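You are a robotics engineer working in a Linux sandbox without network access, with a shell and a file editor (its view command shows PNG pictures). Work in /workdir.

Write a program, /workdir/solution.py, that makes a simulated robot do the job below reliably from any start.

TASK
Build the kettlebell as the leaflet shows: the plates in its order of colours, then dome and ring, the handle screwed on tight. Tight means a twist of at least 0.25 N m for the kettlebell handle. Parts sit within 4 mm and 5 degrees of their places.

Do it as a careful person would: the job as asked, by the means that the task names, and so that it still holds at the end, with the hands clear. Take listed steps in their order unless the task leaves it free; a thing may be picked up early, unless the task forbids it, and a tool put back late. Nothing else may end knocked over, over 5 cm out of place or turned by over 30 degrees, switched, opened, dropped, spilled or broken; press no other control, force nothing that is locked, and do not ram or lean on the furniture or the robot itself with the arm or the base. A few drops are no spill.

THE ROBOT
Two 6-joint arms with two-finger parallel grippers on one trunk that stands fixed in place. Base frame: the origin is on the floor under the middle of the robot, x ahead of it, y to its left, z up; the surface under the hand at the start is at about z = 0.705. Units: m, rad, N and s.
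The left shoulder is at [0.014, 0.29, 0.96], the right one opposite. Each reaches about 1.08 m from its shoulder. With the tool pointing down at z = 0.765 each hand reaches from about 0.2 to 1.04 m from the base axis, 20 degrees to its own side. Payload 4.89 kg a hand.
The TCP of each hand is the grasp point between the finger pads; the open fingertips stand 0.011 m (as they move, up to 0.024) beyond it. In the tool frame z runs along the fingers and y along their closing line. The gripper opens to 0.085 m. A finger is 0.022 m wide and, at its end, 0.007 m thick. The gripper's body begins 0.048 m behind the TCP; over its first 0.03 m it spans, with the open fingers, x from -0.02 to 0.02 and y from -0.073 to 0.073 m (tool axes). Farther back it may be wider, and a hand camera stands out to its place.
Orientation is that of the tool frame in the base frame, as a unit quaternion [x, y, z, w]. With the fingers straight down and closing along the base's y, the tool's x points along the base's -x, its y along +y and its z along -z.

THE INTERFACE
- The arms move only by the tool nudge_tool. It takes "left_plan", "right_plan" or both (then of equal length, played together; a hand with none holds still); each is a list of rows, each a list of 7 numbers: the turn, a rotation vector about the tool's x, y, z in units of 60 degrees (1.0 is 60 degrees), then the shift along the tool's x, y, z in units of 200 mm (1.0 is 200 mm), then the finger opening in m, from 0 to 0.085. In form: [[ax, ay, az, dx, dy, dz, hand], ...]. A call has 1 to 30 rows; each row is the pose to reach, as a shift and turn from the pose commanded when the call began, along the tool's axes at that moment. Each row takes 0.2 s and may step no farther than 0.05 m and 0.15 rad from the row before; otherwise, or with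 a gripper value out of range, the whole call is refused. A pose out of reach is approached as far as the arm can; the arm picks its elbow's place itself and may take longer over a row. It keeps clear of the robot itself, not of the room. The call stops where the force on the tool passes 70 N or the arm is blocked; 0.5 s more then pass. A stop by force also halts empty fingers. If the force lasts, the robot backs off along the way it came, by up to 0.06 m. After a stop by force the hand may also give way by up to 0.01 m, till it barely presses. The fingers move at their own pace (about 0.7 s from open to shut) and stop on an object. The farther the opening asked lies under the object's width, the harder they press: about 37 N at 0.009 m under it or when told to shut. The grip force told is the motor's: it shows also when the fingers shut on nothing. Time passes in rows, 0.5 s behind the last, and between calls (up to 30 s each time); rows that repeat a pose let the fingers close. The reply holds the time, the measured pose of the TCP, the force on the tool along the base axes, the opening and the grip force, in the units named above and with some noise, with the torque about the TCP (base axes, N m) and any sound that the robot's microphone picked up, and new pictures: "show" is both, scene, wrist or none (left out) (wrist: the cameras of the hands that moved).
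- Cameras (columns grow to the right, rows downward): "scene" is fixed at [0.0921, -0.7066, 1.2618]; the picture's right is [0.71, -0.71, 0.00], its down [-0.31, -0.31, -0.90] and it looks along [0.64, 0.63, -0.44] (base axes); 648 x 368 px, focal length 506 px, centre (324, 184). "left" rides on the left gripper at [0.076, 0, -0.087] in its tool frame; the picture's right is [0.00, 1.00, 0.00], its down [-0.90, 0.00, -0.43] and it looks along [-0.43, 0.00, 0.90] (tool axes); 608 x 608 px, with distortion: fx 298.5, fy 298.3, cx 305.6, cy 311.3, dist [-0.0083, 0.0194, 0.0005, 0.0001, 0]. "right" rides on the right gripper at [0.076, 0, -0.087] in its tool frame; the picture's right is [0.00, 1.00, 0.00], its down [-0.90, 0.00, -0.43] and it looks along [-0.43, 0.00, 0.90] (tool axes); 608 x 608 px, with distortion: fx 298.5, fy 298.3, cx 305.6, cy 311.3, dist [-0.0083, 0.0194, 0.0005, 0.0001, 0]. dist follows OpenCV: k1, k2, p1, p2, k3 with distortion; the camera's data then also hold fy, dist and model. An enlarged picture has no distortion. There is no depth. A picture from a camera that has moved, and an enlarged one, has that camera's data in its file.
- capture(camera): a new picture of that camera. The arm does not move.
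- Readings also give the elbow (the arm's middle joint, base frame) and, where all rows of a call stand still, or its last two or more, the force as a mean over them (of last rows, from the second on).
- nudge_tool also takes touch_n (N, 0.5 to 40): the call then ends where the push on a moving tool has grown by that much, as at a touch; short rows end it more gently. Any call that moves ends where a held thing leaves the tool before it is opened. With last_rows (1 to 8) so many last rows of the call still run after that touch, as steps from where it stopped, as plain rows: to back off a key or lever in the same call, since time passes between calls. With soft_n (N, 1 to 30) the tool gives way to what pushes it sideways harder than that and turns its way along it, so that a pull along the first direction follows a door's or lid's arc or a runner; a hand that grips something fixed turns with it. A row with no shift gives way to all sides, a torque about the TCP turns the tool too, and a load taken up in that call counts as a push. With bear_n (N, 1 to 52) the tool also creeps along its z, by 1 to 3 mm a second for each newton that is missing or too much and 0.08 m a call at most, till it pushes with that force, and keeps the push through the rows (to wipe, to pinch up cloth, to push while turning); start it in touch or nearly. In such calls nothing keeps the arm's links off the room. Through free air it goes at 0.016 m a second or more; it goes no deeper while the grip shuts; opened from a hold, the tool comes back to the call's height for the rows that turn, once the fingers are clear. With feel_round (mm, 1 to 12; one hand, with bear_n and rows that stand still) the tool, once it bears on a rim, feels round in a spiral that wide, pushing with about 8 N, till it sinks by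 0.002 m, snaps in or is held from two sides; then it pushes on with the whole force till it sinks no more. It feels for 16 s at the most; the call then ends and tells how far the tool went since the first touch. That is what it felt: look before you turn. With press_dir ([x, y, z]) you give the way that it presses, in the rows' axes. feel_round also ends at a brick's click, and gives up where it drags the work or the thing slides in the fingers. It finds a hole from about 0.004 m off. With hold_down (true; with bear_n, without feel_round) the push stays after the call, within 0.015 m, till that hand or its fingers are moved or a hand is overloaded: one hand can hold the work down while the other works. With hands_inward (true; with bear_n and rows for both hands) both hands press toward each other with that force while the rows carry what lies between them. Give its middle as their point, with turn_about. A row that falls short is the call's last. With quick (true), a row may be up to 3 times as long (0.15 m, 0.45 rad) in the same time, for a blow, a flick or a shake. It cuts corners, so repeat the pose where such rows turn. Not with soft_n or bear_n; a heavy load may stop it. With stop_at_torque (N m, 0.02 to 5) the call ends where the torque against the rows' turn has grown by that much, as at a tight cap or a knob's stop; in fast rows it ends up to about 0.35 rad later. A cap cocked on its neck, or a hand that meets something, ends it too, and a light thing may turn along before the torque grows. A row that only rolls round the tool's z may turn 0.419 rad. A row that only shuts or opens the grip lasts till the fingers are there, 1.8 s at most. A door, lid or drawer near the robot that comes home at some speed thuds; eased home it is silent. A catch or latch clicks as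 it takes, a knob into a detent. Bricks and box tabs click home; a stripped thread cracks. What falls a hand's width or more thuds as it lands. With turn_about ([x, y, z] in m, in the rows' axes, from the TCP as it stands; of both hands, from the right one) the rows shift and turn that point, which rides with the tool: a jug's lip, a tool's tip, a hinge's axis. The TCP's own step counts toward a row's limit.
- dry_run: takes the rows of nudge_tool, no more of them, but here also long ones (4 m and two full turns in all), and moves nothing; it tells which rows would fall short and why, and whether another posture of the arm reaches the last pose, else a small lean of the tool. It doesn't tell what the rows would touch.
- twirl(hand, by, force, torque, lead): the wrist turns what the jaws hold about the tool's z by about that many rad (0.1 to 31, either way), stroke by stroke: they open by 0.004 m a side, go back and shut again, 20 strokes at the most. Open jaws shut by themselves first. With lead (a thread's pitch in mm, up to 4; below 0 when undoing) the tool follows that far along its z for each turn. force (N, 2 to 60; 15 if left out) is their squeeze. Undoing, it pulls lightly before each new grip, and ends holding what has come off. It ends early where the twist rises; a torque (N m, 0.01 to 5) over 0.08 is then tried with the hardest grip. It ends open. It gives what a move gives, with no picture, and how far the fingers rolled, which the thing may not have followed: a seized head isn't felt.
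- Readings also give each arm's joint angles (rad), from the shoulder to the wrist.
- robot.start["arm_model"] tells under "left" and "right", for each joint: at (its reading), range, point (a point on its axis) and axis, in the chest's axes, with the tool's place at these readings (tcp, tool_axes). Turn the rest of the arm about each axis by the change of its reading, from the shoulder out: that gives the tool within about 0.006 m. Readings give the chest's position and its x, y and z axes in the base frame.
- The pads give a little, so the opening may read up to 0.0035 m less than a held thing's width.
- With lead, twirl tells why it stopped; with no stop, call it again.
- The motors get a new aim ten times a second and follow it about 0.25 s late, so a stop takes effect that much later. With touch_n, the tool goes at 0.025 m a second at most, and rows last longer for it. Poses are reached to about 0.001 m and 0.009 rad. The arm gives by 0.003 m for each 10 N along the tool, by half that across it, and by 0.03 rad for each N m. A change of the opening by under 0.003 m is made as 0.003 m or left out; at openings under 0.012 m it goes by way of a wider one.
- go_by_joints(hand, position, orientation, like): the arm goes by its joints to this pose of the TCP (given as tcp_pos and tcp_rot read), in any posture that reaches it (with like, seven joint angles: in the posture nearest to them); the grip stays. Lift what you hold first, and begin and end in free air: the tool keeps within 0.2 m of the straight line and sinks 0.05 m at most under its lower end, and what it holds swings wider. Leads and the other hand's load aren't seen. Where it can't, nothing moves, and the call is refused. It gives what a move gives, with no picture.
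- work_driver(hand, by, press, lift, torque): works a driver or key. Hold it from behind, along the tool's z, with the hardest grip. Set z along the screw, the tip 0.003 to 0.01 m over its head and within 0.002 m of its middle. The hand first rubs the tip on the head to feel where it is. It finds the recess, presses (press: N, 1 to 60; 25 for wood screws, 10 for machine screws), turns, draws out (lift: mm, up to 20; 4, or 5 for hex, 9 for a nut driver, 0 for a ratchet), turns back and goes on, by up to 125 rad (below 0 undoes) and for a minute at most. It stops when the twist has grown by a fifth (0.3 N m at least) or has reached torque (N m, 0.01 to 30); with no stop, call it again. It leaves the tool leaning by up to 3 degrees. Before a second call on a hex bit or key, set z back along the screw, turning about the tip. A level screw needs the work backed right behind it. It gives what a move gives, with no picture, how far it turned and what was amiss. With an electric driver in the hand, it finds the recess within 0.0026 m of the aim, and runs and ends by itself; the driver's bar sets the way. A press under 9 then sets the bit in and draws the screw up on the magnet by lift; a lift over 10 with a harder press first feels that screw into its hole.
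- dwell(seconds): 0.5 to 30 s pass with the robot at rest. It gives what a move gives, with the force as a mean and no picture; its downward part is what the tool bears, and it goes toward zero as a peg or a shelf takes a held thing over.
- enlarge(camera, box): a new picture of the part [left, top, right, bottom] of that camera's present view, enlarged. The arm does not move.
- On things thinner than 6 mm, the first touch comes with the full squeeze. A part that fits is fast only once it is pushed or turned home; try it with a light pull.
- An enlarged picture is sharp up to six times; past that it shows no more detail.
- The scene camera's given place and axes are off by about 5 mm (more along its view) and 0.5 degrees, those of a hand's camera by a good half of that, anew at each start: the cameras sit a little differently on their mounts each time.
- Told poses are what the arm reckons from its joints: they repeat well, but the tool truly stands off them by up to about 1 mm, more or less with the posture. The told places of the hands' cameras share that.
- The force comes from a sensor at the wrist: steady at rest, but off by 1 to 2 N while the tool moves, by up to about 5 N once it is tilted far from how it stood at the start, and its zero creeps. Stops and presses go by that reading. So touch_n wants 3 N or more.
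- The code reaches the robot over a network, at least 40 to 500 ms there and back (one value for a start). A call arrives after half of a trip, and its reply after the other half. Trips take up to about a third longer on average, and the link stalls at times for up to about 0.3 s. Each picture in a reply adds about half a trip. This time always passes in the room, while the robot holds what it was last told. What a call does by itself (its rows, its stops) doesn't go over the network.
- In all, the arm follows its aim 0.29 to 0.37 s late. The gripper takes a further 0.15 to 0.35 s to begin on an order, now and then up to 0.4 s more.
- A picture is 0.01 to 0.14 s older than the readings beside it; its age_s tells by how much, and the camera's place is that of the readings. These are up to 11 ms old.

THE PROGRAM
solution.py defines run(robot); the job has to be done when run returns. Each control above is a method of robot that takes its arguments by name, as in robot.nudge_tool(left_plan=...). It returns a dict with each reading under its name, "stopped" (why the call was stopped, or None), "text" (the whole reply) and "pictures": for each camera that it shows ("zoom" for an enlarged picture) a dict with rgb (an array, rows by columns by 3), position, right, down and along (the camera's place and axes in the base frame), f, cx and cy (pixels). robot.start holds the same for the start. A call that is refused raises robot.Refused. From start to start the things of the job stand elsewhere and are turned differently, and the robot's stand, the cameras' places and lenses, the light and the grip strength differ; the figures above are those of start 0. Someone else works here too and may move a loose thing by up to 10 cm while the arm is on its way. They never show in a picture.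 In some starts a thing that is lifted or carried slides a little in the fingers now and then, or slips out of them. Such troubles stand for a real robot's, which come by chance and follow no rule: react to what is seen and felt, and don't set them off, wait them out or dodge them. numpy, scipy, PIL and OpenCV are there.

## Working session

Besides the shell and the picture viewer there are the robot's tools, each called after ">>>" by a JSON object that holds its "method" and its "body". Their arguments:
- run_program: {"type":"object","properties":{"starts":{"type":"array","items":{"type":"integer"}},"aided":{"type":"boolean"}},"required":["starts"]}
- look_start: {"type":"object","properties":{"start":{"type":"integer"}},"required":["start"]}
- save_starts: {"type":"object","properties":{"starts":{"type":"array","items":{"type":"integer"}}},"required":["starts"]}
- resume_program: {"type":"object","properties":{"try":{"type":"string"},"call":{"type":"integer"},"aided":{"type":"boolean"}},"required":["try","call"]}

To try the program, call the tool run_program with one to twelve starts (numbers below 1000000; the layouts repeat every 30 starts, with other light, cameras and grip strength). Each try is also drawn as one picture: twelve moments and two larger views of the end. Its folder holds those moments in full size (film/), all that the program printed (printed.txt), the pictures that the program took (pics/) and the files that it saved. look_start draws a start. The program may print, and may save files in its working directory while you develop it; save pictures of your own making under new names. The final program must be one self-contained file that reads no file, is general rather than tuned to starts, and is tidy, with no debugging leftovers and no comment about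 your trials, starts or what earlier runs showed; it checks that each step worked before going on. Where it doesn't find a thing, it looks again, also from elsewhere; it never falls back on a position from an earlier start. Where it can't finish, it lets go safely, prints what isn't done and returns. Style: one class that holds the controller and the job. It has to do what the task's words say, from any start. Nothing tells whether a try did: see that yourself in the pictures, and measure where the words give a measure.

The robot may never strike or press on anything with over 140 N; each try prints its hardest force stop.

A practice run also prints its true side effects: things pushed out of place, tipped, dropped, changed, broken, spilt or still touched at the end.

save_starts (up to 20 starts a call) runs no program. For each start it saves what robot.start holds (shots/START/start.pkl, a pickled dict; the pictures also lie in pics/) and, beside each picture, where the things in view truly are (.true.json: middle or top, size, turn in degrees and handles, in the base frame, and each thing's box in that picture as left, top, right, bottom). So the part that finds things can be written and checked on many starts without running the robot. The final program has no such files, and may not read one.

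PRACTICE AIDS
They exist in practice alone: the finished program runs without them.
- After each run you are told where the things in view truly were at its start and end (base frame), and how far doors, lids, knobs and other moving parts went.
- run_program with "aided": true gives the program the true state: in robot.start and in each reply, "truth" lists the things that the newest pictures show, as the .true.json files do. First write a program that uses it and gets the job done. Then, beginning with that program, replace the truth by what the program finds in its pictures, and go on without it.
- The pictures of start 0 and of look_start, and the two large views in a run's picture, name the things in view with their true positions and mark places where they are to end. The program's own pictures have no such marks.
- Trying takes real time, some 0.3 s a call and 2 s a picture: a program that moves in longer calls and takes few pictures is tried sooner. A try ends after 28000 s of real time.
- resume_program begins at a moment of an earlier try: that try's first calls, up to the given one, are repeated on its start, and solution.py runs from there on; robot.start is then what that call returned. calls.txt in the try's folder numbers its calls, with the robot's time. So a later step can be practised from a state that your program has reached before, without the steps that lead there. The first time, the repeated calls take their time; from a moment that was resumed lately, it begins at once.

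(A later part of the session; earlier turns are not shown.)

```bash
cd /workdir; cat job.py
```

```text
# ---------------------------------------------------------------- the kit

TABLE, TRAY, FOOT_TOP, ROD_TOP = 0.705, 0.709, 0.727, 0.900
THICK = 0.016
RADII = {'yellow': 0.0555, 'green': 0.0635, 'blue': 0.0695, 'red': 0.0725}
PLATES = {c: lathe(c, (r - 0.0015, -0.008), (r, -0.0065), (r, 0.0065), (r - 0.0015, 0.008)) for c, r in RADII.items()}
FOOT = lathe('dark', (0.044, 0), (0.052, 0.0205), (0.0505, 0.022))
TIP = lathe('pale', (0.006, 0.190), (0.00375, 0.195))
DOME = lathe('dark', (0.0475, 0), (0.0475, 0.003), (0.022, 0.030))
RING = lathe('orange', (0.021, 0), (0.021, 0.012), (0.020, 0.013))
HANDLE = bent_tube('dark', 0.0115, (0.018, 0.024), (0.0545, 0.0468), (0.060, 0.058), (0.0605, 0.078),
                   (0.0555, 0.0912), (0.048, 0.098), (0.039, 0.101))
NECK = lathe('dark', (0.021, 0), (0.021, 0.026))
DOME_RIM, DOME_HOLE = lathe('dark', (0.0475, 0), (0.0475, 0.003)), lathe('dark', (0.0068, 0.030))
SHEET = (0.42, 0.306)
LEAFLET = {'tone': 'paper', 'cloud': np.array([(0, y * SHEET[0], z * SHEET[1]) for y in (-0.5, 0.5) for z in (0, 1)])}

# Parts that the left hand takes from above: shape, height, gripped width, finger opening, TCP over its underside.
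TOP_PARTS = {'dome': (DOME, 0.030, 0.044, 0.070, 0.035),
             'ring': (RING, 0.013, 0.042, 0.062, 0.024),
             'handle': (HANDLE, 0.116, 0.024, 0.060, 0.106)}

LEFT_BASE, LEFT_REACH = np.array([0.06, 0.42]), 0.84
PITCH, TIGHT = 0.00175, 0.5
FLAT = frame([1, 0, 0], [0, 1, 0])


def downward(yaw):
    """Fingers down, with the camera on the side opposite to the yaw."""
    return frame(-UP, -heading(yaw))


def forward(yaw, pitch=0.17):
    """Fingers ahead and a little down, with the camera on top."""
    return frame(heading(yaw) * np.cos(pitch) - UP * np.sin(pitch), UP)


def on_edge(yaw):
    return frame(heading(yaw + np.pi / 2), UP)


def propped(yaw, lean=0.52):
    return turn(UP * yaw) @ turn([0, lean, 0])


def standing(z):
    """Places an upright thing by x, y and, if given, yaw."""
    return lambda x: (turn(UP * np.sum(x[2:])), at(x, z))


def apart(a, b):
    return np.hypot(a[0] - b[0], a[1] - b[1])


def check(condition, fault):
    if not condition:
        raise RuntimeError(fault)


class KettlebellBuilder:
    """The right hand threads the plates under the left camera; the left hand adds dome, ring and handle."""

    def __init__(self, robot):
        self.robot = robot
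        self.state = dict(robot.start)
        self.opening, self.mount, self.rig, self.gains = {}, {}, {}, {}
        for hand in ('left', 'right'):
            picture = robot.start['pictures'][hand]
            p, R = self.pose(hand)
            view = mounted(picture, np.zeros(6))
            grey = np.median(picture['rgb'][580:600, 270:340].reshape(-1, 3), 0) + 4
            self.gains[hand] = (grey.mean() / grey).astype(np.float32)
            self.rig[hand] = dict(view, eye=(view['eye'] - p) @ R, axes=R.T @ view['axes'])
            self.opening[hand], self.mount[hand] = 0.085, np.zeros(6)
        self.rod = None
        self.top = (FOOT, TABLE)
        self.height = FOOT_TOP
        self.rack = []
        self.parts = dict.fromkeys(TOP_PARTS)
        self.order = []
        self.depth = 0.055

    # ------------------------------------------------------------ moving

    def pose(self, hand):
        return np.array(self.state[hand + '_tcp_pos']), Rotation.from_quat(self.state[hand + '_tcp_rot']).as_matrix()

    def play(self, hand, rows, **options):
        """Plays (turn, shift) rows given in the tool's axes; gives the reason if they were stopped."""
        plan = [[*map(float, np.append(np.array(w) * 3 / np.pi, np.array(d) / 0.2)), self.opening[hand]]
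                for w, d in rows]
        self.state.update(self.robot.nudge_tool(**{hand + '_plan': plan}, show='none', **options))
        return self.state['stopped']

    def move(self, hand, *way, step=0.04, **options):
        """Follows straight lines through the (position, rotation) poses; gives the reason if stopped."""
        p, R = origin, axes = self.pose(hand)
        poses = []
        for q, Q in way:
            w = Rotation.from_matrix(R.T @ Q).as_rotvec()
            n = int(max(np.linalg.norm(q - p) / step, np.linalg.norm(w) / 0.13)) + 1
            poses += [(p + (q - p) * k / n, R @ turn(w * k / n)) for k in range(1, n + 1)]
            p, R = q, Q
        poses.append(poses[-1])
        for k in range(0, len(poses), 30):
            rows = [(Rotation.from_matrix(axes.T @ Q).as_rotvec(), (q - origin) @ axes) for q, Q in poses[k:k + 30]]
            if self.play(hand, rows, **options):
                break
            origin, axes = poses[k:k + 30][-1]
        return self.state['stopped']

    def go(self, hand, *way, **options):
        """A move that has to arrive."""
        stopped = self.move(hand, *way, **options)
        check(not stopped, f'the {hand} hand was {stopped}')
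        check(np.linalg.norm(self.pose(hand)[0] - way[-1][0]) < 0.012, f'the {hand} hand fell short')

    def ease(self, hand, *way, touch=12):
        """A slow move among things, which ends at a touch."""
        self.go(hand, *way, step=0.02, touch_n=touch)

    def shifted(self, hand, by):
        p, R = self.pose(hand)
        return p + by, R

    def lifted(self, hand, z):
        p, R = self.pose(hand)
        return at(p, max(p[2], z)), R

    def left_yaw(self, R):
        """The left tool's yaw, counted within the range of its wrist."""
        return (np.arctan2(-R[0, 1], R[1, 1]) + 3.6) % (2 * np.pi) - 3.6

    def travel(self, hand, pose, z):
        """Rises to z, crosses over there and comes to the pose."""
        p, R = first = self.lifted(hand, z)
        way = [first, (at(pose[0], max(pose[0][2], z)), pose[1]), pose]
        yaws = self.left_yaw(R), self.left_yaw(pose[1])
        if hand == 'left' and abs(yaws[0] - yaws[1]) > 2.5:
            way.insert(1, ((p + way[1][0]) / 2, downward(np.mean(yaws))))
        self.go(hand, *way)

    def park_right(self):
        self.travel('right', (np.array([0.5, -0.3, 1.0]), forward(0)), 0.95)

    def set_fingers(self, hand, opening):
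        self.opening[hand] = opening
        self.play(hand, [(np.zeros(3), np.zeros(3))] * 2)

    def holds(self, hand, width):
        return self.opening[hand] == 0 and abs(self.state[hand + '_opening'] - width) < 0.005

    def grasp(self, hand, width, name):
        self.set_fingers(hand, 0.0)
        if not self.holds(hand, width):
            self.play(hand, [(np.zeros(3), np.zeros(3))] * 4)
        check(self.holds(hand, width), f'the fingers did not get the {name}')

    def back_off(self):
        """Brings both hands up into free air, with whatever part they still hold."""
        for hand in ('left', 'right'):
            if self.opening[hand] == 0 and self.state[hand + '_opening'] < 0.0135:
                self.set_fingers(hand, 0.025)
            p, R = self.pose(hand)
            if hand == 'right' and self.opening[hand] > 0 and p[2] < 0.93:
                self.move(hand, (p - 0.07 * unit(at(R[:, 2], 0)), R), step=0.01)
            self.move(hand, self.lifted(hand, 0.95 if hand == 'right' else 1.02), step=0.015)

    # ------------------------------------------------------------ looking

    def aimed(self, hand, eye, target, side, off=0.26):
        """The pose with the camera at eye, on that side of the tool, and the target off the tool's axis by off."""
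        R = frame(np.subtract(target, eye), side) @ turn([0, off, 0])
        return eye - R @ self.rig[hand]['eye'], R

    def look(self, hand, point=None, radius=None):
        """A picture from that hand, enlarged to the given ball if there is one."""
        if point is None:
            picture = self.robot.capture(camera=hand)['pictures'][hand]
        else:
            p, R = self.pose(hand)
            rig = self.rig[hand]
            view = dict(rig, eye=p + R @ rig['eye'], axes=R @ rig['axes'])
            size = min(rig['rgb'].shape[:2])
            half = int(np.clip(radius * scale(view, point), size / 12, size / 2))
            u, v = np.clip(project(view, point), half, size - half).astype(int).tolist()
            picture = self.robot.enlarge(camera=hand, box=[u - half, v - half, u + half, v + half])['pictures']['zoom']
        return mounted(dict(picture, gains=self.gains[hand]), self.mount[hand])

    def survey(self, hand, y, x=0.58):
        """A wide view of the table, with the fingers blanked out."""
        side = [-1, 0, 0] if hand == 'left' else UP
        self.travel(hand, self.aimed(hand, np.array([x, y, 1.22]), [0.76, y, TABLE], side), 0.96)
        view = self.look(hand)
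        return dict(view, rgb=view['rgb'][:350])

    def calibrate(self, hand, sights, free):
        """Fits the camera's mount, and the foot's place within free, to outlines of the foot and the rod's tip."""
        found = []
        for view, shape in sights:
            start = search(view, shape, at(self.rod, TABLE), (0.012, 0.012), band=0.001)[0][1]
            _, quality, (edge,) = fit([(view, shape)], lambda x: (LEVEL, x), start, [0.005] * 3,
                                      0.004 if shape is FOOT else 0.0012, 0.0008)
            found += [edge] if quality > 0.25 else []
        check(len(found) >= 0.75 * len(sights), 'the foot is not where it was seen')

        def errors(x):
            return [misfit(f, LEVEL, at(x[6:], TABLE), mounted(f['view'], x[:6])) for f in found]

        guess, spread = np.append(np.zeros(6), self.rod[:2]), np.array([0.003] * 3 + [0.005] * 3 + [free] * 2)
        x = guess
        for tolerance in (0.003, 0.0005):
            x = least_squares(lambda y: np.append(0.2 * softened(found, np.concatenate(errors(y)) / tolerance),
                                                  (y - guess) / spread), x, x_scale=spread).x
        check(max(np.median(abs(e)) for e in errors(x)) < 0.002, 'the views of the foot do not agree')
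        self.mount[hand], self.rod = x[:6], at(x[6:], 0)

    def find_stack(self):
        """Searches the table for the foot, or for what lies uppermost on it."""
        shape, z = self.top
        for y, x in ((0.15, 0.58), (0.05, 0.52), (0.25, 0.62)):
            view = self.survey('left', y, x)
            for score, place, _ in search(view, shape, np.array([0.75, 0.05, z]), (0.25, 0.3))[:3]:
                found, quality, _ = fit([(view, shape)], standing(z), place[:2], [0.01] * 2, 0.006, 0.003)
                if score > 0.65 and quality > 0.45:
                    self.rod = at(found, 0)
                    return
        check(False, 'the foot was not found')

    def over_rod(self, yaw=np.pi / 2, off=0.17, z=1.13):
        return self.aimed('left', at(self.rod, z), self.rod, -heading(yaw), off)

    def tip_seen(self, view):
        """The place of the rod's tip near where it is expected, or None."""
        start = search(view, TIP, at(self.rod, TABLE), (0.004, 0.004), band=0.0008)[0][1]
        place, quality, _ = fit([(view, TIP)], standing(TABLE), start[:2], [0.002] * 2, 0.0012, 0.0008)
        return at(place, 0) if quality > 0.3 else None

    def watch_rod(self):
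        """Brings the left camera over the rod and measures where it stands, also if it has been moved."""
        shape, z = self.top
        for _ in range(4):
            pose = self.over_rod()
            if np.linalg.norm(self.pose('left')[0] - pose[0]) > 0.003:
                self.travel('left', pose, 0.96)
            view = self.look('left', at(self.rod, z), 0.085)
            place, quality, _ = fit([(view, shape)], standing(z), self.rod[:2], [0.01] * 2, 0.008, 0.003)
            if quality < 0.4:
                self.find_stack()
            elif apart(place, self.rod) > 0.003:
                self.rod = at(place, 0)
            else:
                tip = self.tip_seen(view)
                if tip is not None and apart(tip, place) < 0.002:
                    self.rod = tip
                return
        check(False, 'the rod could not be made out')

    def survey_rack(self, y=-0.27, x=0.58):
        """Lists the plates that stand on edge in one row."""
        view, seen = self.survey('right', y, x), []
        turns = [on_edge(a) for a in np.radians(np.arange(-40, 41, 10))]
        for colour, shape in PLATES.items():
            z, taken = TRAY + RADII[colour], []
            for score, place, R in search(view, shape, np.array([0.75, -0.25, z]), (0.25, 0.3), turns):
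                if score > 0.4 and all(apart(place, other) > 0.05 for other in taken):
                    taken.append(place)
                    found, quality, _ = fit([(view, shape)], lambda p: (on_edge(p[2]), at(p, z)),
                                            [*place[:2], np.arctan2(-R[0, 2], R[1, 2])], [0.01, 0.01, 0.1], 0.006, 0.002)
                    if quality > 0.3:
                        seen.append({'colour': colour, 'centre': at(found, z), 'yaw': found[2], 'merit': score + quality})

        def row(first):
            return [p for p in seen if abs((p['centre'] - first['centre']) @ heading(first['yaw'])) < 0.02
                    and abs(p['yaw'] - first['yaw']) < 0.15 and apart(p['centre'], first['centre']) < 0.26]

        self.rack = max(map(row, seen), key=lambda plates: sum(p['merit'] for p in plates), default=[])
        yaw = np.median([p['yaw'] for p in self.rack] or [0])
        for plate in self.rack:
            plate['yaw'] = yaw

    def survey_parts(self, wanted=None):
        """Finds the dome, the ring and the handle, as far as they are not yet on the rod."""
        for y, x in ((0.3, 0.58), (0.2, 0.66), (0.42, 0.54), (0.05, 0.56)):
            view = self.survey('left', y, x)
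            for name in list(self.parts):
                shape = TOP_PARTS[name][0]
                turns = [turn(UP * a) for a in np.radians(np.arange(0, 180, 10) if shape is HANDLE else [0])]
                best, self.parts[name] = 0.9, None
                for score, place, R in search(view, shape, np.array([0.73, y, TRAY]), (0.25, 0.3), turns)[:8]:
                    found, quality, _ = fit([(view, shape)], standing(TRAY), [*place[:2], np.arctan2(R[1, 0], R[0, 0])],
                                            [0.01, 0.01, 0.1], 0.006, 0.003)
                    if score + quality > best and apart(found, self.rod) > 0.08:
                        best, self.parts[name] = score + quality, found
            if wanted is None or self.parts[wanted] is not None:
                return
        check(False, f'the {wanted} was not found')

    # ------------------------------------------------------------ getting ready

    def turn_right_hand_forward(self):
        """Puts the right arm into the posture in which its fingers point ahead."""
        self.travel('right', (np.array([0.48, -0.40, 1.08]), downward(0)), 1.0)
        self.state.update(self.robot.go_by_joints(
            hand='right', position=[0.55, -0.3, 1.0], like=[0, 0, 0, 2.0, 0.4, -1.57, 0],
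            orientation=Rotation.from_matrix(forward(0, 0)).as_quat().tolist()))
< truncated lines 309-368 >
...     self.go('right', (grip + 0.008 * UP, R), (goal + 0.008 * UP, R), (goal, R), step=0.005)
        check(self.holds('right', 0.012), 'the rod slipped out')
        self.rod = at(goal, 0)
        self.set_fingers('right', 0.04)
        self.ease('right', (goal - 0.06 * heading(0), R))
        self.go('right', (goal - 0.13 * heading(0), R), (at(goal, 0.95) - 0.15 * heading(0), R))

    def set_up(self):
        """Finds the foot and learns from it how both hand cameras really sit."""
        self.survey_rack()
        self.find_stack()
        self.survey_parts()
        self.make_room()
        self.park_right()
        sights = []
        for yaw, off, z in ((-1.9, 0, 1.04), (1.2, 0, 1.04), (2.1, 0.55, 1.06), (np.pi / 2, 0.17, 1.13)):
            self.travel('left', self.over_rod(yaw, off, z), 0.95)
            view = self.look('left', at(self.rod, FOOT_TOP), 0.075)
            check(search(view, FOOT, at(self.rod, TABLE), (0.016, 0.016))[0][0] > 0.6, 'the foot has moved')
            sights += [(view, FOOT), (view, TIP)]
        self.calibrate('left', sights, 0.02)
        sights = []
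        for eye, side, off in (([-0.28, -0.05, 1.04], UP, 0.1), ([-0.19, 0.05, 0.93], [0, 1, 0], 0.3),
                               ([-0.18, 0.0, 0.92], UP, 0.45)):
            self.travel('right', self.aimed('right', self.rod + eye, at(self.rod, FOOT_TOP), side, off), 0.8)
            sights.append((self.look('right', at(self.rod, FOOT_TOP), 0.085), FOOT))
        self.calibrate('right', sights, 0.0002)
        self.survey_rack()

    # ------------------------------------------------------------ plates

    def choose_plate(self, colour):
        """A plate of that colour, by choice one without bigger neighbours, and how near its middle the TCP may go."""
        for y, x in ((-0.27, 0.58), (-0.15, 0.55), (-0.38, 0.55)):
            if not any(p['colour'] == colour for p in self.rack):
                self.survey_rack(y, x)

        def room(plate):
            near = [RADII[p['colour']] - 0.015 for p in self.rack if apart(p['centre'], plate['centre']) < 0.06]
            return max(near + [0.05])

        plates = [p for p in self.rack if p['colour'] == colour]
        check(plates, f'no {colour} plate was found')
        plate = min(plates, key=lambda p: (room(p), p['centre'][1]))
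        return plate, room(plate)

    def take_plate(self, colour):
        """Pinches a plate from the front and lifts it out of the rack."""
        plate, self.depth = self.choose_plate(colour)
        others, self.rack = [p for p in self.rack if p is not plate], []
        centre, yaw = plate['centre'], plate['yaw']
        R = forward(yaw)
        self.opening['right'] = 0.025
        self.travel('right', (at(centre - 0.16 * R[:, 2], 0.9), R), 0.94)
        self.ease('right', (centre - 0.125 * R[:, 2], R))
        found, quality, _ = fit([(self.look('right', centre, 0.1), PLATES[colour])],
                                lambda x: (on_edge(yaw), centre + x[0] * heading(yaw) + x[1] * R[:, 1]),
                                [0, 0], [0.0004, 0.01], 0.008)
        check(quality > 0.55, f'the {colour} plate is not where it was seen')
        grip = centre + found[1] * R[:, 1] - self.depth * R[:, 2]
        self.ease('right', (grip - 0.05 * R[:, 2], R), (grip, R), touch=7)
        self.grasp('right', THICK, 'plate')
        self.go('right', (grip + 0.05 * UP, R), step=0.015)
        self.go('right', (at(grip, 0.96), R))
        check(self.holds('right', THICK), 'the plate slipped out')
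        self.rack = others

    def centre_plate(self, colour):
        """Steers the held plate's middle over the rod, as the left camera sees it."""
        self.go('right', *[(at(self.rod, z) - self.depth * heading(0), FLAT) for z in (0.935, 0.922)])
        for _ in range(6):
            p = self.pose('right')[0]
            view = self.look('left', at(self.rod, p[2]), 0.1)
            start = search(view, PLATES[colour], at(self.rod, p[2]), (0.03, 0.03), band=0.003)[0][1]
            found, quality, _ = fit([(view, PLATES[colour])], lambda x: (LEVEL, x), start, [0.005] * 3, 0.005, 0.001)
            check(quality > 0.4 and self.holds('right', THICK), 'the held plate is not seen over the rod')
            error = at(self.rod - found, 0)
            if np.linalg.norm(error) < 0.0008:
                return p + error
            self.go('right', (p + error, FLAT))
        return self.pose('right')[0]

    def lower_on_rod(self, hand, pose, entry, touch):
        """Lowers the held part to the pose, giving way sideways; feels for the hole if it lands above entry."""
        goal, R = pose
        for _ in range(4):
            before = np.array(self.state[hand + '_force'])
            if not self.move(hand, (goal, R), step=0.02, touch_n=touch):
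                return
            p = self.pose(hand)[0]
            if p[2] > entry:
                self.play(hand, [(np.zeros(3), np.zeros(3))] * 2, bear_n=8, feel_round=6, press_dir=(-UP @ R).tolist())
                p = self.pose(hand)[0]
                check(p[2] < entry, 'the hole did not meet the rod')
            elif p[2] < goal[2] + 0.006:
                return
            goal = at(p + 0.00015 * (self.state[hand + '_force'] - before), goal[2])
        check(False, 'the part jams on the rod')

    def add_plate(self, colour):
        if not self.holds('right', THICK):
            self.make_room()
            self.take_plate(colour)
        y = min(self.pose('right')[0][1], self.rod[1] - 0.15)
        self.go('right', (np.array([self.rod[0] - self.depth, y, 0.95]), FLAT))
        self.watch_rod()
        p = self.centre_plate(colour)
        self.go('right', (at(p, 0.916), FLAT))
        z = max(0.772, self.height + 0.031)
        self.lower_on_rod('right', (at(p, z), FLAT), ROD_TOP + 0.004, 10)
        check(self.tip_seen(self.look('left', at(self.rod, z), 0.085)) is not None, 'the rod is not through the plate')
        self.set_fingers('right', 0.024)
        self.go('right', self.shifted('right', -0.07 * heading(0)), step=0.01)
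        self.go('right', self.lifted('right', 0.94))

    # ------------------------------------------------------------ dome, ring and handle

    def free_yaw(self, name):
        """The left tool's yaw at which the hand keeps farthest from the other parts."""
        place, (_, _, _, opening, rise) = self.parts[name], TOP_PARTS[name]
        if name == 'handle':
            return -np.pi / 2 + (place[2] % np.pi - np.pi / 2)
        things = [lathe('', *[(0.075, z) for z in np.arange(TABLE, self.height, 0.02)])['cloud'] + self.rod]
        for other, x in self.parts.items():
            if other != name and x is not None:
                R, t = standing(TRAY)(x)
                things.append(TOP_PARTS[other][0].get('cloud', HANDLE['spine']) @ R.T + t)
        fingers = [(0, s * (opening / 2 + 0.008), z) for s in (-1, 1) for z in (0.015, -0.01)]
        body = [(x, y, z) for x in (-0.02, 0.02) for y in np.linspace(-0.07, 0.07, 7) for z in (-0.035, -0.07)]
        hand, things = np.array(fingers + body + [(0.076, 0, -0.07), (-0.06, 0, -0.1)]), np.vstack(things)

        def merit(yaw):
            points = hand @ downward(yaw).T + at(place, TRAY + rise)
            return min(np.linalg.norm(points[:, None] - things, axis=2).min(), 0.05) - 0.004 * abs(yaw)

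        return max(np.radians(np.arange(-120, 121, 10)), key=merit)

    def take_part(self, name):
        """Takes the dome, the ring or the handle from above and lifts it."""
        shape, _, width, opening, rise = TOP_PARTS[name]
        self.survey_parts(name)
        place, R = self.parts[name], downward(self.free_yaw(name))
        self.opening['left'] = opening
        near = unit(at(LEFT_BASE - place[:2], 0))
        inward = near * max(apart(place, LEFT_BASE) - LEFT_REACH, 0)
        self.travel('left', (at(place, 0.96) + inward, R), 0.96)
        self.go('left', (at(place, 0.88), R))
        if shape is not HANDLE:
            self.ease('left', (at(place, 0.81), R))
        place, quality, _ = fit([(self.look('left'), shape)], standing(TRAY), place, [0.01, 0.01, 0.1], 0.008, 0.002)
        check(quality > 0.35, f'the {name} is not where it was seen')
        self.parts[name] = place
        if shape is HANDLE:
            R = downward(self.free_yaw(name))
        grip = at(place, TRAY + rise)
        self.ease('left', (grip + 0.045 * UP, R), (grip, R), touch=8)
        self.grasp('left', width, name)
        self.go('left', (grip + 0.04 * UP, R), step=0.015)
        self.go('left', (at(grip, 0.84 + rise) + inward, R))
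        check(self.holds('left', width), f'the {name} slipped out')

    def held_place(self, name, view):
        """Where the middle of the held part's underside is, and how the part leans about the fingers' closing line."""
        rise = TOP_PARTS[name][4]
        p, R = self.pose('left')
        upright = R @ np.diag([1.0, -1.0, -1.0])

        def place(x):
            Q = upright @ turn([0, x[3], 0])
            return Q, p + upright @ x[:3] - rise * Q[:, 2]

        shapes = {'handle': [HANDLE, NECK], 'dome': [DOME_RIM, DOME_HOLE], 'ring': [RING]}[name]
        spread = [0.005, 0.0001 if name == 'handle' else 0.001, 0.005, 0.05]
        x, quality, _ = fit([(view, s) for s in shapes], place, np.zeros(4), spread, 0.012)
        check(quality > 0.25, f'the {name} is not seen in the hand')
        return place(x)[1], x[3]

    def add_cap(self, name):
        """Puts the dome or the ring on the rod."""
        _, _, width, opening, rise = TOP_PARTS[name]
        if not self.holds('left', width):
            self.make_room()
            self.park_right()
            self.take_part(name)
        self.watch_rod()
        R = downward(np.pi / 2)
        self.go('left', (at(self.rod, ROD_TOP + 0.015 + rise), R))
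        under, _ = self.held_place(name, self.look('left'))
        p = self.pose('left')[0]
        p, rise = p + at(self.rod - under, 0), p[2] - under[2]
        self.go('left', (at(p, ROD_TOP + 0.008 + rise), R))
        self.lower_on_rod('left', (at(p, self.height + rise - 0.003), R), ROD_TOP - 0.004 + rise, 6)
        self.set_fingers('left', opening)

    def side_pose(self):
        """The right hand's pose for looking at the handle over the rod."""
        return self.aimed('right', at(self.rod, 1.08) - 0.26 * heading(0.2), at(self.rod, 0.95), UP)

    def add_handle(self):
        """Sets the handle on the rod's thread, as the right camera sees it from the side."""
        _, _, width, _, rise = TOP_PARTS['handle']
        if not self.holds('left', width):
            self.watch_rod()
            self.make_room()
            self.take_part('handle')
        R = downward(np.pi / 2 + 0.2)
        self.travel('left', (at(self.rod, ROD_TOP + 0.02 + rise), R), ROD_TOP + 0.02 + rise)
        self.travel('right', self.side_pose(), 0.95)
        under, lean = self.held_place('handle', self.look('right', at(self.rod, 0.95), 0.13))
        p = self.pose('left')[0]
        p, rise = p + R[:, 0] * (R[:, 0] @ (self.rod - under)), p[2] - under[2]
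        self.go('left', (at(p, ROD_TOP + 0.008 + rise), R))
        self.lower_on_rod('left', (at(p, ROD_TOP - 0.016 + rise), R), ROD_TOP - 0.004 + rise, 6)

    def twist(self, angle, step, **options):
        n = int(angle / step) + 1
        return self.play('left', [([0, 0, angle * k / n], np.zeros(3)) for k in range(1, n + 1)], **options)

    def screw_handle(self):
        """Turns the handle by half turns till it resists, then tightens it in small steps."""
        _, _, width, opening, _ = TOP_PARTS['handle']
        grip, turned = self.pose('left')[0], 0.0
        for _ in range(16):
            start = self.state['left_joint angles'][-1]
            stopped = self.twist(start + 2.55, 0.2, bear_n=6, stop_at_torque=0.2)
            turned += start - self.state['left_joint angles'][-1]
            check(self.holds('left', width), 'the handle left the fingers')
            if stopped:
                break
            self.set_fingers('left', opening)
            yaw = self.left_yaw(self.pose('left')[1])
            p = grip - UP * PITCH * turned / (2 * np.pi)
            self.go('left', *[(p + 0.042 * UP, downward(yaw + a)) for a in (0, np.pi / 2, np.pi)])
            self.ease('left', (p, downward(yaw + np.pi)))
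            self.grasp('left', width, 'handle')
        for _ in range(16):
            self.twist(0.03, 0.02)
            self.state.update(self.robot.dwell(seconds=0.6))
            if self.state['left_moment'][2] > TIGHT:
                break
        torque = self.state['left_moment'][2]
        self.set_fingers('left', opening)
        self.go('left', self.shifted('left', 0.045 * UP))
        check(torque > 0.35, 'the handle is not tight')
        print(f'The handle is tight at {torque:.2f} N m after {turned / (2 * np.pi):.1f} turns.')

    # ------------------------------------------------------------ the job

    def attempt(self, what, step, *args, done=None):
        """Runs a step till it has worked; done, if given, checks that from the outside."""
        for _ in range(5):
            try:
                step(*args)
                if done is None:
                    return
            except (RuntimeError, self.robot.Refused) as fault:
                print(f'Trouble with {what}: {fault}.')
                self.back_off()
            if done is not None and done():
                return
        check(False, f'{what} is not done')

    def seated(self, hand, shape, z, height):
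        """Checks from above that the part lies on the stack, and then counts it in."""
        if self.opening[hand] == 0:
            return False
        if np.linalg.norm(self.pose('left')[0] - self.over_rod()[0]) > 0.003:
            self.travel('left', self.over_rod(), 0.96)
        view = self.look('left', at(self.rod, z), 0.085)
        found, quality, _ = fit([(view, shape)], lambda x: (LEVEL, x), at(self.rod, z), [0.005, 0.005, 0.02], 0.005, 0.002)
        if quality < 0.4 or apart(found, self.rod) > 0.004 or abs(found[2] - z) > 0.012:
            return False
        self.top, self.height = (shape, z), self.height + height
        return True

    def build(self):
        self.attempt('turning the right hand', self.turn_right_hand_forward)
        self.attempt('reading the leaflet', self.read_leaflet)
        self.attempt('finding the foot', self.set_up)
        for colour in self.order:
            self.attempt(f'the {colour} plate', self.add_plate, colour,
                         done=lambda: self.seated('right', PLATES[colour], self.height + THICK / 2, THICK))
        for name in ('dome', 'ring'):
            shape, height = TOP_PARTS[name][:2]
            self.attempt(f'the {name}', self.add_cap, name, done=lambda: self.seated('left', shape, self.height, height))
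            del self.parts[name]
        self.attempt('the handle', self.add_handle)
        self.screw_handle()


def run(robot):
    KettlebellBuilder(robot).build()
```

```bash
cd /workdir; cat dev.py dbg.py pics.py t10.py; ls runs* tries* 2>/dev/null | head -60
```

```text
# ======== development wrapper (not part of the program) ========
import pickle, traceback, sys, functools
np.set_printoptions(precision=4, suppress=True, linewidth=200)
LOG = []
def log(*a):
    LOG.append(' '.join(str(x) for x in a))
def flush():
    open('log.txt', 'w').write('\n'.join(LOG) + '\n')
def where():
    f = sys._getframe(2); names = []
    while f:
        if 'self' in f.f_locals and f.f_code.co_name[0] != '<' and isinstance(f.f_locals['self'], KettlebellBuilder): names.append(f.f_code.co_name)
        f = f.f_back
    return '<'.join(n for n in names if n not in ('play', 'move', 'go', 'build', 'look', 'attempt'))
class Spy:
    def __init__(s, r): s.r = r; s.start = r.start; s.Refused = r.Refused; s.n = 0; s.pics = {}; s.seen = {}; s.truth = []
    def __getattr__(s, name):
        def call(**kw):
            s.n += 1
            try: r = getattr(s.r, name)(**kw)
            except Exception as e:
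                log(f'#{s.n} {name} REFUSED {e}'); raise
            if name in ('capture', 'enlarge'):
                for p in r['pictures'].values():
                    s.pics[s.n] = dict({k: v for k, v in p.items() if k != 'rgb'}, jpg=cv2.imencode('.png', p['rgb'])[1], hand=kw['camera'], truth=r.get('truth'), where=where(), pose=s.b.pose(kw['camera']), mount=s.b.mount[kw['camera']].copy(), gains=s.b.gains[kw['camera']], rod=s.b.rod)
                s.truth = r.get('truth') or []; ch = []
                for t in s.truth:
                    if any(k in t['name'] for k in ('foot', 'weight', 'dome', 'ring', 'handle', 'tray')):
                        key = (t['name'], t['size'][0]); c = np.array(t['centre'])
                        if not any(np.linalg.norm(c - o) < 0.0008 for o in s.seen.setdefault(key, [])):
                            s.seen[key].append(c); ch.append(f"{t['name'].split()[-1]}{t['size'][0] if 'weight' in t['name'] else ''}{t['centre']} y{t['yaw']:.0f} t{t.get('tilt')}")
                log(f'#{s.n} {name} {kw["camera"]} {where()}', 'TRUTH ' + '; '.join(ch) if ch else '')
            else:
                h = 'right' if 'right_plan' in kw or kw.get('hand') == 'right' else 'left'
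                R = Rotation.from_quat(r[h + '_tcp_rot']).as_matrix()
                ex = [l for l in r['text'].split('\n') if not l.startswith(('left_', 'right_', 'clock', 'chest')) and 'joints allow' not in l and l.strip()]
                log(f"#{s.n} [{r['clock']:.0f}] {h[0]} {where()} p", np.array(r[h + '_tcp_pos']), 'F', np.array(r[h + '_force']), 'M', np.array(r[h + '_moment']), 'op', r[h + '_opening'], 'q6', r[h + '_joint angles'][-1], '>> ' + ' | '.join(ex) if ex else '')
            return r
        return call
_fit = fit
def fit(*a, **k):
    r = _fit(*a, **k); log('     fit', where().split('<')[0], a[0][0][1]['tone'], r[0], f'q={r[1]:.2f}'); return r
_search = search
def search(*a, **k):
    r = _search(*a, **k); log('     search', a[1]['tone'], [(round(float(h[0]), 2), h[1][:2].round(4).tolist()) for h in r[:2]]); return r
_check = check
def check(c, fault):
    if not c: log('  !! FAULT', fault)
    _check(c, fault)
CK = {}
def checkpoint(name):
    f = getattr(KettlebellBuilder, name)
    @functools.wraps(f)
    def g(b, *a):
        log(f'==== {name}{a} after call {b.robot.n}; rod', b.rod, 'mounts', (b.mount['left'] * 1000).round(1), (b.mount['right'] * 1000).round(1))
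        CK[b.robot.n] = pickle.dumps({k: v for k, v in vars(b).items() if k not in ('robot', 'state', 'rig')} | {'rig': {h: dict(v, rgb=np.zeros((608, 608, 0))) for h, v in b.rig.items()}})
        return f(b, *a)
    setattr(KettlebellBuilder, name, g)
for n in ('set_up', 'add_plate', 'add_cap', 'add_handle', 'screw_handle'): checkpoint(n)
def run(robot):
    spy = Spy(robot)
    try:
        spy.b = b = KettlebellBuilder(spy); b.build()
    except Exception:
        t = traceback.format_exc(); log(t); print(t[-500:])
    finally:
        flush(); pickle.dump((spy.pics, CK), open('data.pkl', 'wb'))
import pickle,time,numpy as np,cv2
from core import *
from montage import montage
np.set_printoptions(precision=4,suppress=True,linewidth=170)
def gains(pic):
    g=np.median(pic['rgb'][580:600,270:340].reshape(-1,3),0)+4; return (g.mean()/g).astype(np.float32)
def draw(found,R,t,size=400):
    out={}
    for e in found:
        k=id(e['view']['rgb'])
        if k not in out: out[k]=[cv2.resize(e['view']['rgb'][...,::-1].copy(),None,fx=2,fy=2,interpolation=cv2.INTER_CUBIC),[]]
        im,U=out[k]; uv=project(e['view'],e['points']@R.T+t); U.append(uv)
        for p,q,w in zip(uv,e['uv'],e['weight']):
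            cv2.circle(im,tuple(np.round(p*2+0.5).astype(int).tolist()),1,(0,255,0),-1)
            if w>0: cv2.circle(im,tuple(np.round(q*2+0.5).astype(int).tolist()),1,(255,0,255),-1)
    res=[]
    for im,U in out.values():
        uv=np.vstack(U); lo=np.maximum((uv.min(0)*2-30).astype(int),0); hi=(uv.max(0)*2+30).astype(int)
        c=im[lo[1]:hi[1],lo[0]:hi[0]]
        if c.size==0: c=im
        s=size/max(c.shape[:2]); res.append(cv2.resize(c,None,fx=s,fy=s,interpolation=cv2.INTER_AREA if s<1 else cv2.INTER_CUBIC))
    return res
def load(st):
    D,T=pickle.load(open(f'runs/010_start{st}/data.pkl','rb'))
    G={'left':gains(D[0][2]),'right':gains(D[1][2])}; M={'left':pickle.load(open(f'tmp/mount{st}.pkl','rb'))[:6],'right':np.zeros(6)}
    def V(k,cal=True): return mounted(dict(D[k][2],gains=G[D[k][1]]),M[D[k][1]]*cal)
    def tr(n): return [t for t in T.values() if n in t['name']]
    return D,V,tr
STS=(2,9,11,18,24,27)
def rv(run,n,cal=True):
    import glob
    run=sorted(glob.glob(f'runs/{run}'))[-1]
    if run not in _C: _C.clear(); _C[run]=pickle.load(open(run+'/data.pkl','rb'))[0]
    P=_C[run]
    if n is None: return P
    p=dict(P[n]); p['rgb']=cv2.imdecode(p['jpg'],1); return mounted(p,p['mount']*cal)
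_C={}
import sys
from dbg import *
sc=float(sys.argv[1]); ims=[];lab=[]
for a in sys.argv[2:]:
    run,ids=a.split(':')
    for n in ids.split(','):
        ns=[int(n)] if n.isdigit() else [k for k,p in rv(run,None).items() if n in p['where']]
        for k in ns: ims.append(np.ascontiguousarray(rv(run,k)['rgb'][...,::-1])); lab.append(f'{run[-7:]} #{k}')
montage(ims,min(len(ims),int(1700/(608*sc))),'tmp/a.png',sc,lab)
from dbg import *
import final as F
class Fake(F.KettlebellBuilder):
    def __init__(s,v): s.v=v
    def travel(s,*a): pass
    def aimed(s,*a): pass
    def look(s,*a): return s.v
for st in (2,9,23,27): Fake(rv(f'012_start{st}',6)).read_leaflet()
runs:
002_start1
004_start23
005_start3
006_start3
007_start3
008_start3
009_start3
010_start11
010_start18
010_start2
010_start24
010_start27
010_start9
011_start3
012_start2
012_start23
012_start27
012_start9
013_start0
013_start11
013_start13
013_start16
013_start18
013_start22
013_start25
013_start26
013_start29
013_start5
013_start7
013_start9
```

```bash
cd /workdir; sed -n 305,372p job.py
```

```text
        self.travel('right', (np.array([0.48, -0.40, 1.08]), downward(0)), 1.0)
        self.state.update(self.robot.go_by_joints(
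            hand='right', position=[0.55, -0.3, 1.0], like=[0, 0, 0, 2.0, 0.4, -1.57, 0],
            orientation=Rotation.from_matrix(forward(0, 0)).as_quat().tolist()))
        check(self.pose('right')[1][0, 2] > 0.95, 'the right hand does not point ahead')

    def read_leaflet(self):
        """Reads the plates' colours from the part shown in the corner of each of the steps 2 to 8."""
        for y in (0.3, 0.12, 0.45):
            self.travel('left', self.aimed('left', np.array([0.62, y, 1.2]), [1.05, y, 0.85], -UP), 1.0)
            view = self.look('left')
            _, place, R = search(view, LEAFLET, np.array([1.0, y, TABLE]), (0.25, 0.5),
                                 [propped(a) for a in np.radians(np.arange(-35, 36, 5))], band=0.01)[0]
            x, quality, _ = fit([(view, LEAFLET)], lambda p: (propped(*p[3:]), p[:3]),
                                [*place, np.arctan2(-R[0, 1], R[1, 1]), 0.52], [0.02] * 3 + [0.1] * 2, 0.02, 0.004)
            R = propped(*x[3:])
            view = self.look('left', x[:3] + R[:, 2] * SHEET[1] / 2, 0.25)

            def patch(across, down, half):
                a, b = np.meshgrid(np.linspace(-half, half, 25), np.linspace(-half, half, 25))
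                points = np.stack([0 * a, (0.5 - across) * SHEET[0] + a, (1 - down) * SHEET[1] + b], -1)
                uv = project(view, points @ R.T + x[:3])
                return np.nan_to_num([sample(view['rgb'][..., c].astype(float), uv).ravel() for c in range(3)])

            paper, order = np.median(patch(0.5, 0.5, 0.13), axis=1, keepdims=True) + 1, []
            for step in range(1, 8):
                r, g, b = patch(0.19 + 0.191 * (step % 5), 0.135 + 0.293 * (step // 5), 0.012) / paper
                chroma = r - (g + b) / 2 + 0.866j * (g - b)
                strongest = chroma[np.argsort(-abs(chroma))[:40]].mean()
                off = {c: abs(np.angle(strongest * np.exp(-1j * np.radians(HUES[c][0])))) for c in RADII}
                order += [min(off, key=off.get)] if abs(strongest) > 0.15 else []
            if quality > 0.4 and len(order) == 7:
                self.order = order
                print('The leaflet shows:', ', '.join(order))
                return
        check(False, 'the leaflet could not be read')

    def crowding(self, spot, margin):
        """By how much a foot at that spot would be too far for the left hand or too near other things."""
        lacks = [apart(spot, LEFT_BASE) - LEFT_REACH + margin / 2]
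        for plate in self.rack:
            offset = spot - plate['centre']
            lacks += [0.128 + margin - abs(offset @ heading(plate['yaw'] + np.pi / 2)), -offset[0] - 0.15 + margin]
        lacks += [(0.16 if name == 'handle' else 0.12) + margin - apart(spot, x)
                  for name, x in self.parts.items() if x is not None]
        return max(lacks + [0])

    def make_room(self):
        """Shifts the foot, by as little as will do, if the hands could not work round it where it stands."""
        if self.crowding(self.rod, 0) == 0:
            return
        steps = np.arange(-0.2, 0.2, 0.004)
        goal = min((self.rod + [x, y, 0] for x in steps for y in steps),
                   key=lambda spot: 10 * self.crowding(spot, 0.024) + apart(spot, self.rod))
        R, z = forward(0), np.clip(self.height + 0.025, 0.79, 0.893)
        self.opening['right'] = 0.04
        self.travel('right', (at(self.rod, 0.93) - 0.17 * heading(0), R), 0.95)
        shape, base = self.top
        place, quality, _ = fit([(self.look('right'), shape)], standing(base), self.rod[:2], [0.01] * 2, 0.015)
        check(quality > 0.3, 'the foot is not where it was seen')
        grip, goal = at((place + self.rod[:2]) / 2, z), at(goal, z)
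        self.ease('right', (grip - 0.09 * R[:, 2], R), (grip, R), touch=6)
        self.grasp('right', 0.012, 'rod')
        self.go('right', (grip + 0.008 * UP, R), (goal + 0.008 * UP, R), (goal, R), step=0.005)
        check(self.holds('right', 0.012), 'the rod slipped out')
        self.rod = at(goal, 0)
        self.set_fingers('right', 0.04)
        self.ease('right', (goal - 0.06 * heading(0), R))
```

```bash
cd /workdir; python3 pics.py 0.55 013_start0:read_leaflet 013_start7:read_leaflet; head -40 runs/013_start0/log.txt | cut -c1-220; ls runs/013_start0 runs/013_start0/pics | head -40
```

```text
#1 [2] r travel<turn_right_hand_forward p [ 0.4804 -0.3994  1.0801] F [0.6 0.  0. ] M [ 0.01  0.09 -0.02] op 0.0853 q6 -0.276 
#2 [6] r turn_right_hand_forward p [ 0.5497 -0.2999  1.0004] F [ 3.2  4.9 -2.9] M [ 0.03 -0.38 -0.62] op 0.0853 q6 -0.002 
#3 [10] l travel<read_leaflet p [0.7321 0.2995 1.1757] F [-1.4  0.8 -2.3] M [-0.06 -0.4  -0.15] op 0.0853 q6 -0.019 
#4 capture left read_leaflet TRUTH foot[0.759, -0.113, 0.802] y-74 t0; plate0.139[0.752, -0.258, 0.778] y-90 t90; plate0.111[0.752, -0.297, 0.764] y-90 t90; plate0.145[0.752, -0.336, 0.781] y-90 t90; plate0.127[0.752, -0
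     search paper [(1.0, [0.99, 0.24]), (0.99, [0.99, 0.22])]
     fit read_leaflet paper [ 0.9872  0.2301  0.7019 -0.1142  0.475 ] q=0.91
#5 enlarge left read_leaflet 
#6 [12] l travel<read_leaflet p [0.7328 0.1187 1.1748] F [-1.2  1.5 -1.5] M [-0.13 -0.28 -0.17] op 0.0853 q6 0.243 
#7 capture left read_leaflet 
     search paper [(1.0, [0.98, 0.22]), (0.96, [0.99, 0.24])]
     fit read_leaflet paper [ 0.9846  0.2287  0.7033 -0.1127  0.4873] q=0.95
#8 enlarge left read_leaflet 
#9 [17] l travel<read_leaflet p [0.7341 0.449  1.1759] F [-0.9  0.7 -1.2] M [-0.04 -0.26 -0.12] op 0.0853 q6 -0.251 
#10 capture left read_leaflet 
     search paper [(1.0, [0.98, 0.22]), (1.0, [0.99, 0.24])]
     fit read_leaflet paper [ 0.9891  0.2305  0.7009 -0.1146  0.4629] q=0.89
#11 enlarge left read_leaflet 
  !! FAULT the leaflet could not be read
#12 [19] l back_off p [0.7341 0.449  1.1759] F [-1.1  0.6 -0.9] M [-0.04 -0.25 -0.12] op 0.0853 q6 -0.251 
#13 [20] r back_off p [ 0.5498 -0.3     1.0004] F [ 3.   4.9 -2.6] M [ 0.03 -0.33 -0.61] op 0.0853 q6 -0.002 
#14 [22] l travel<read_leaflet p [0.7322 0.2982 1.1747] F [-1.3  1.7 -1.4] M [-0.18 -0.28 -0.21] op 0.0853 q6 -0.024 
#15 capture left read_leaflet 
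     search paper [(1.0, [0.98, 0.23]), (0.99, [0.99, 0.24])]
     fit read_leaflet paper [ 0.9871  0.2304  0.7021 -0.1144  0.4776] q=0.91
#16 enlarge left read_leaflet 
#17 [25] l travel<read_leaflet p [0.7331 0.1196 1.1755] F [-1.2  1.2 -1.4] M [-0.1  -0.28 -0.16] op 0.0853 q6 0.244 
#18 capture left read_leaflet 
     search paper [(1.0, [0.98, 0.22]), (0.95, [0.99, 0.24])]
     fit read_leaflet paper [ 0.9846  0.2288  0.7035 -0.1126  0.486 ] q=0.92
#19 enlarge left read_leaflet 
#20 [29] l travel<read_leaflet p [0.734  0.4496 1.1741] F [-1.   1.  -1.3] M [-0.09 -0.27 -0.16] op 0.0853 q6 -0.251 
#21 capture left read_leaflet 
     search paper [(1.0, [0.98, 0.22]), (0.99, [0.99, 0.24])]
     fit read_leaflet paper [ 0.9892  0.2303  0.7005 -0.1147  0.4607] q=0.89
#22 enlarge left read_leaflet 
  !! FAULT the leaflet could not be read
#23 [31] l back_off p [0.734  0.4495 1.1741] F [-0.9  0.7 -1.6] M [-0.05 -0.29 -0.13] op 0.0853 q6 -0.251 
#24 [33] r back_off p [ 0.5498 -0.2998  1.0004] F [ 3.5  4.6 -2.5] M [ 0.04 -0.33 -0.57] op 0.0853 q6 -0.002 
#25 [35] l travel<read_leaflet p [0.7325 0.2986 1.1746] F [-1.   1.1 -1.2] M [-0.1  -0.27 -0.16] op 0.0853 q6 -0.024 
#26 capture left read_leaflet 
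runs/013_start0:
calls.txt
data.pkl
film
film.png
log.txt
pics
printed.txt
solution.py

runs/013_start0/pics:
000_left.json
000_left.png
000_right.json
000_right.png
000_scene.json
000_scene.png
005_left.json
005_left.png
006_zoom.json
006_zoom.png
009_left.json
009_left.png
010_zoom.json
010_zoom.png
012_left.json
012_left.png
013_zoom.json
013_zoom.png
018_left.json
018_left.png
019_zoom.json
019_zoom.png
022_left.json
022_left.png
023_zoom.json
023_zoom.png
025_left.json
025_left.png
026_zoom.json
```

```bash
cd /workdir; python3 pics.py 0.9 013_start0:4,5 013_start7:4,5 013_start16:5 013_start22:5; python3 -c "
import cv2;im=cv2.imread('tmp/a.png');print(im.shape)"
```

```text
(1094, 1641, 3)
```

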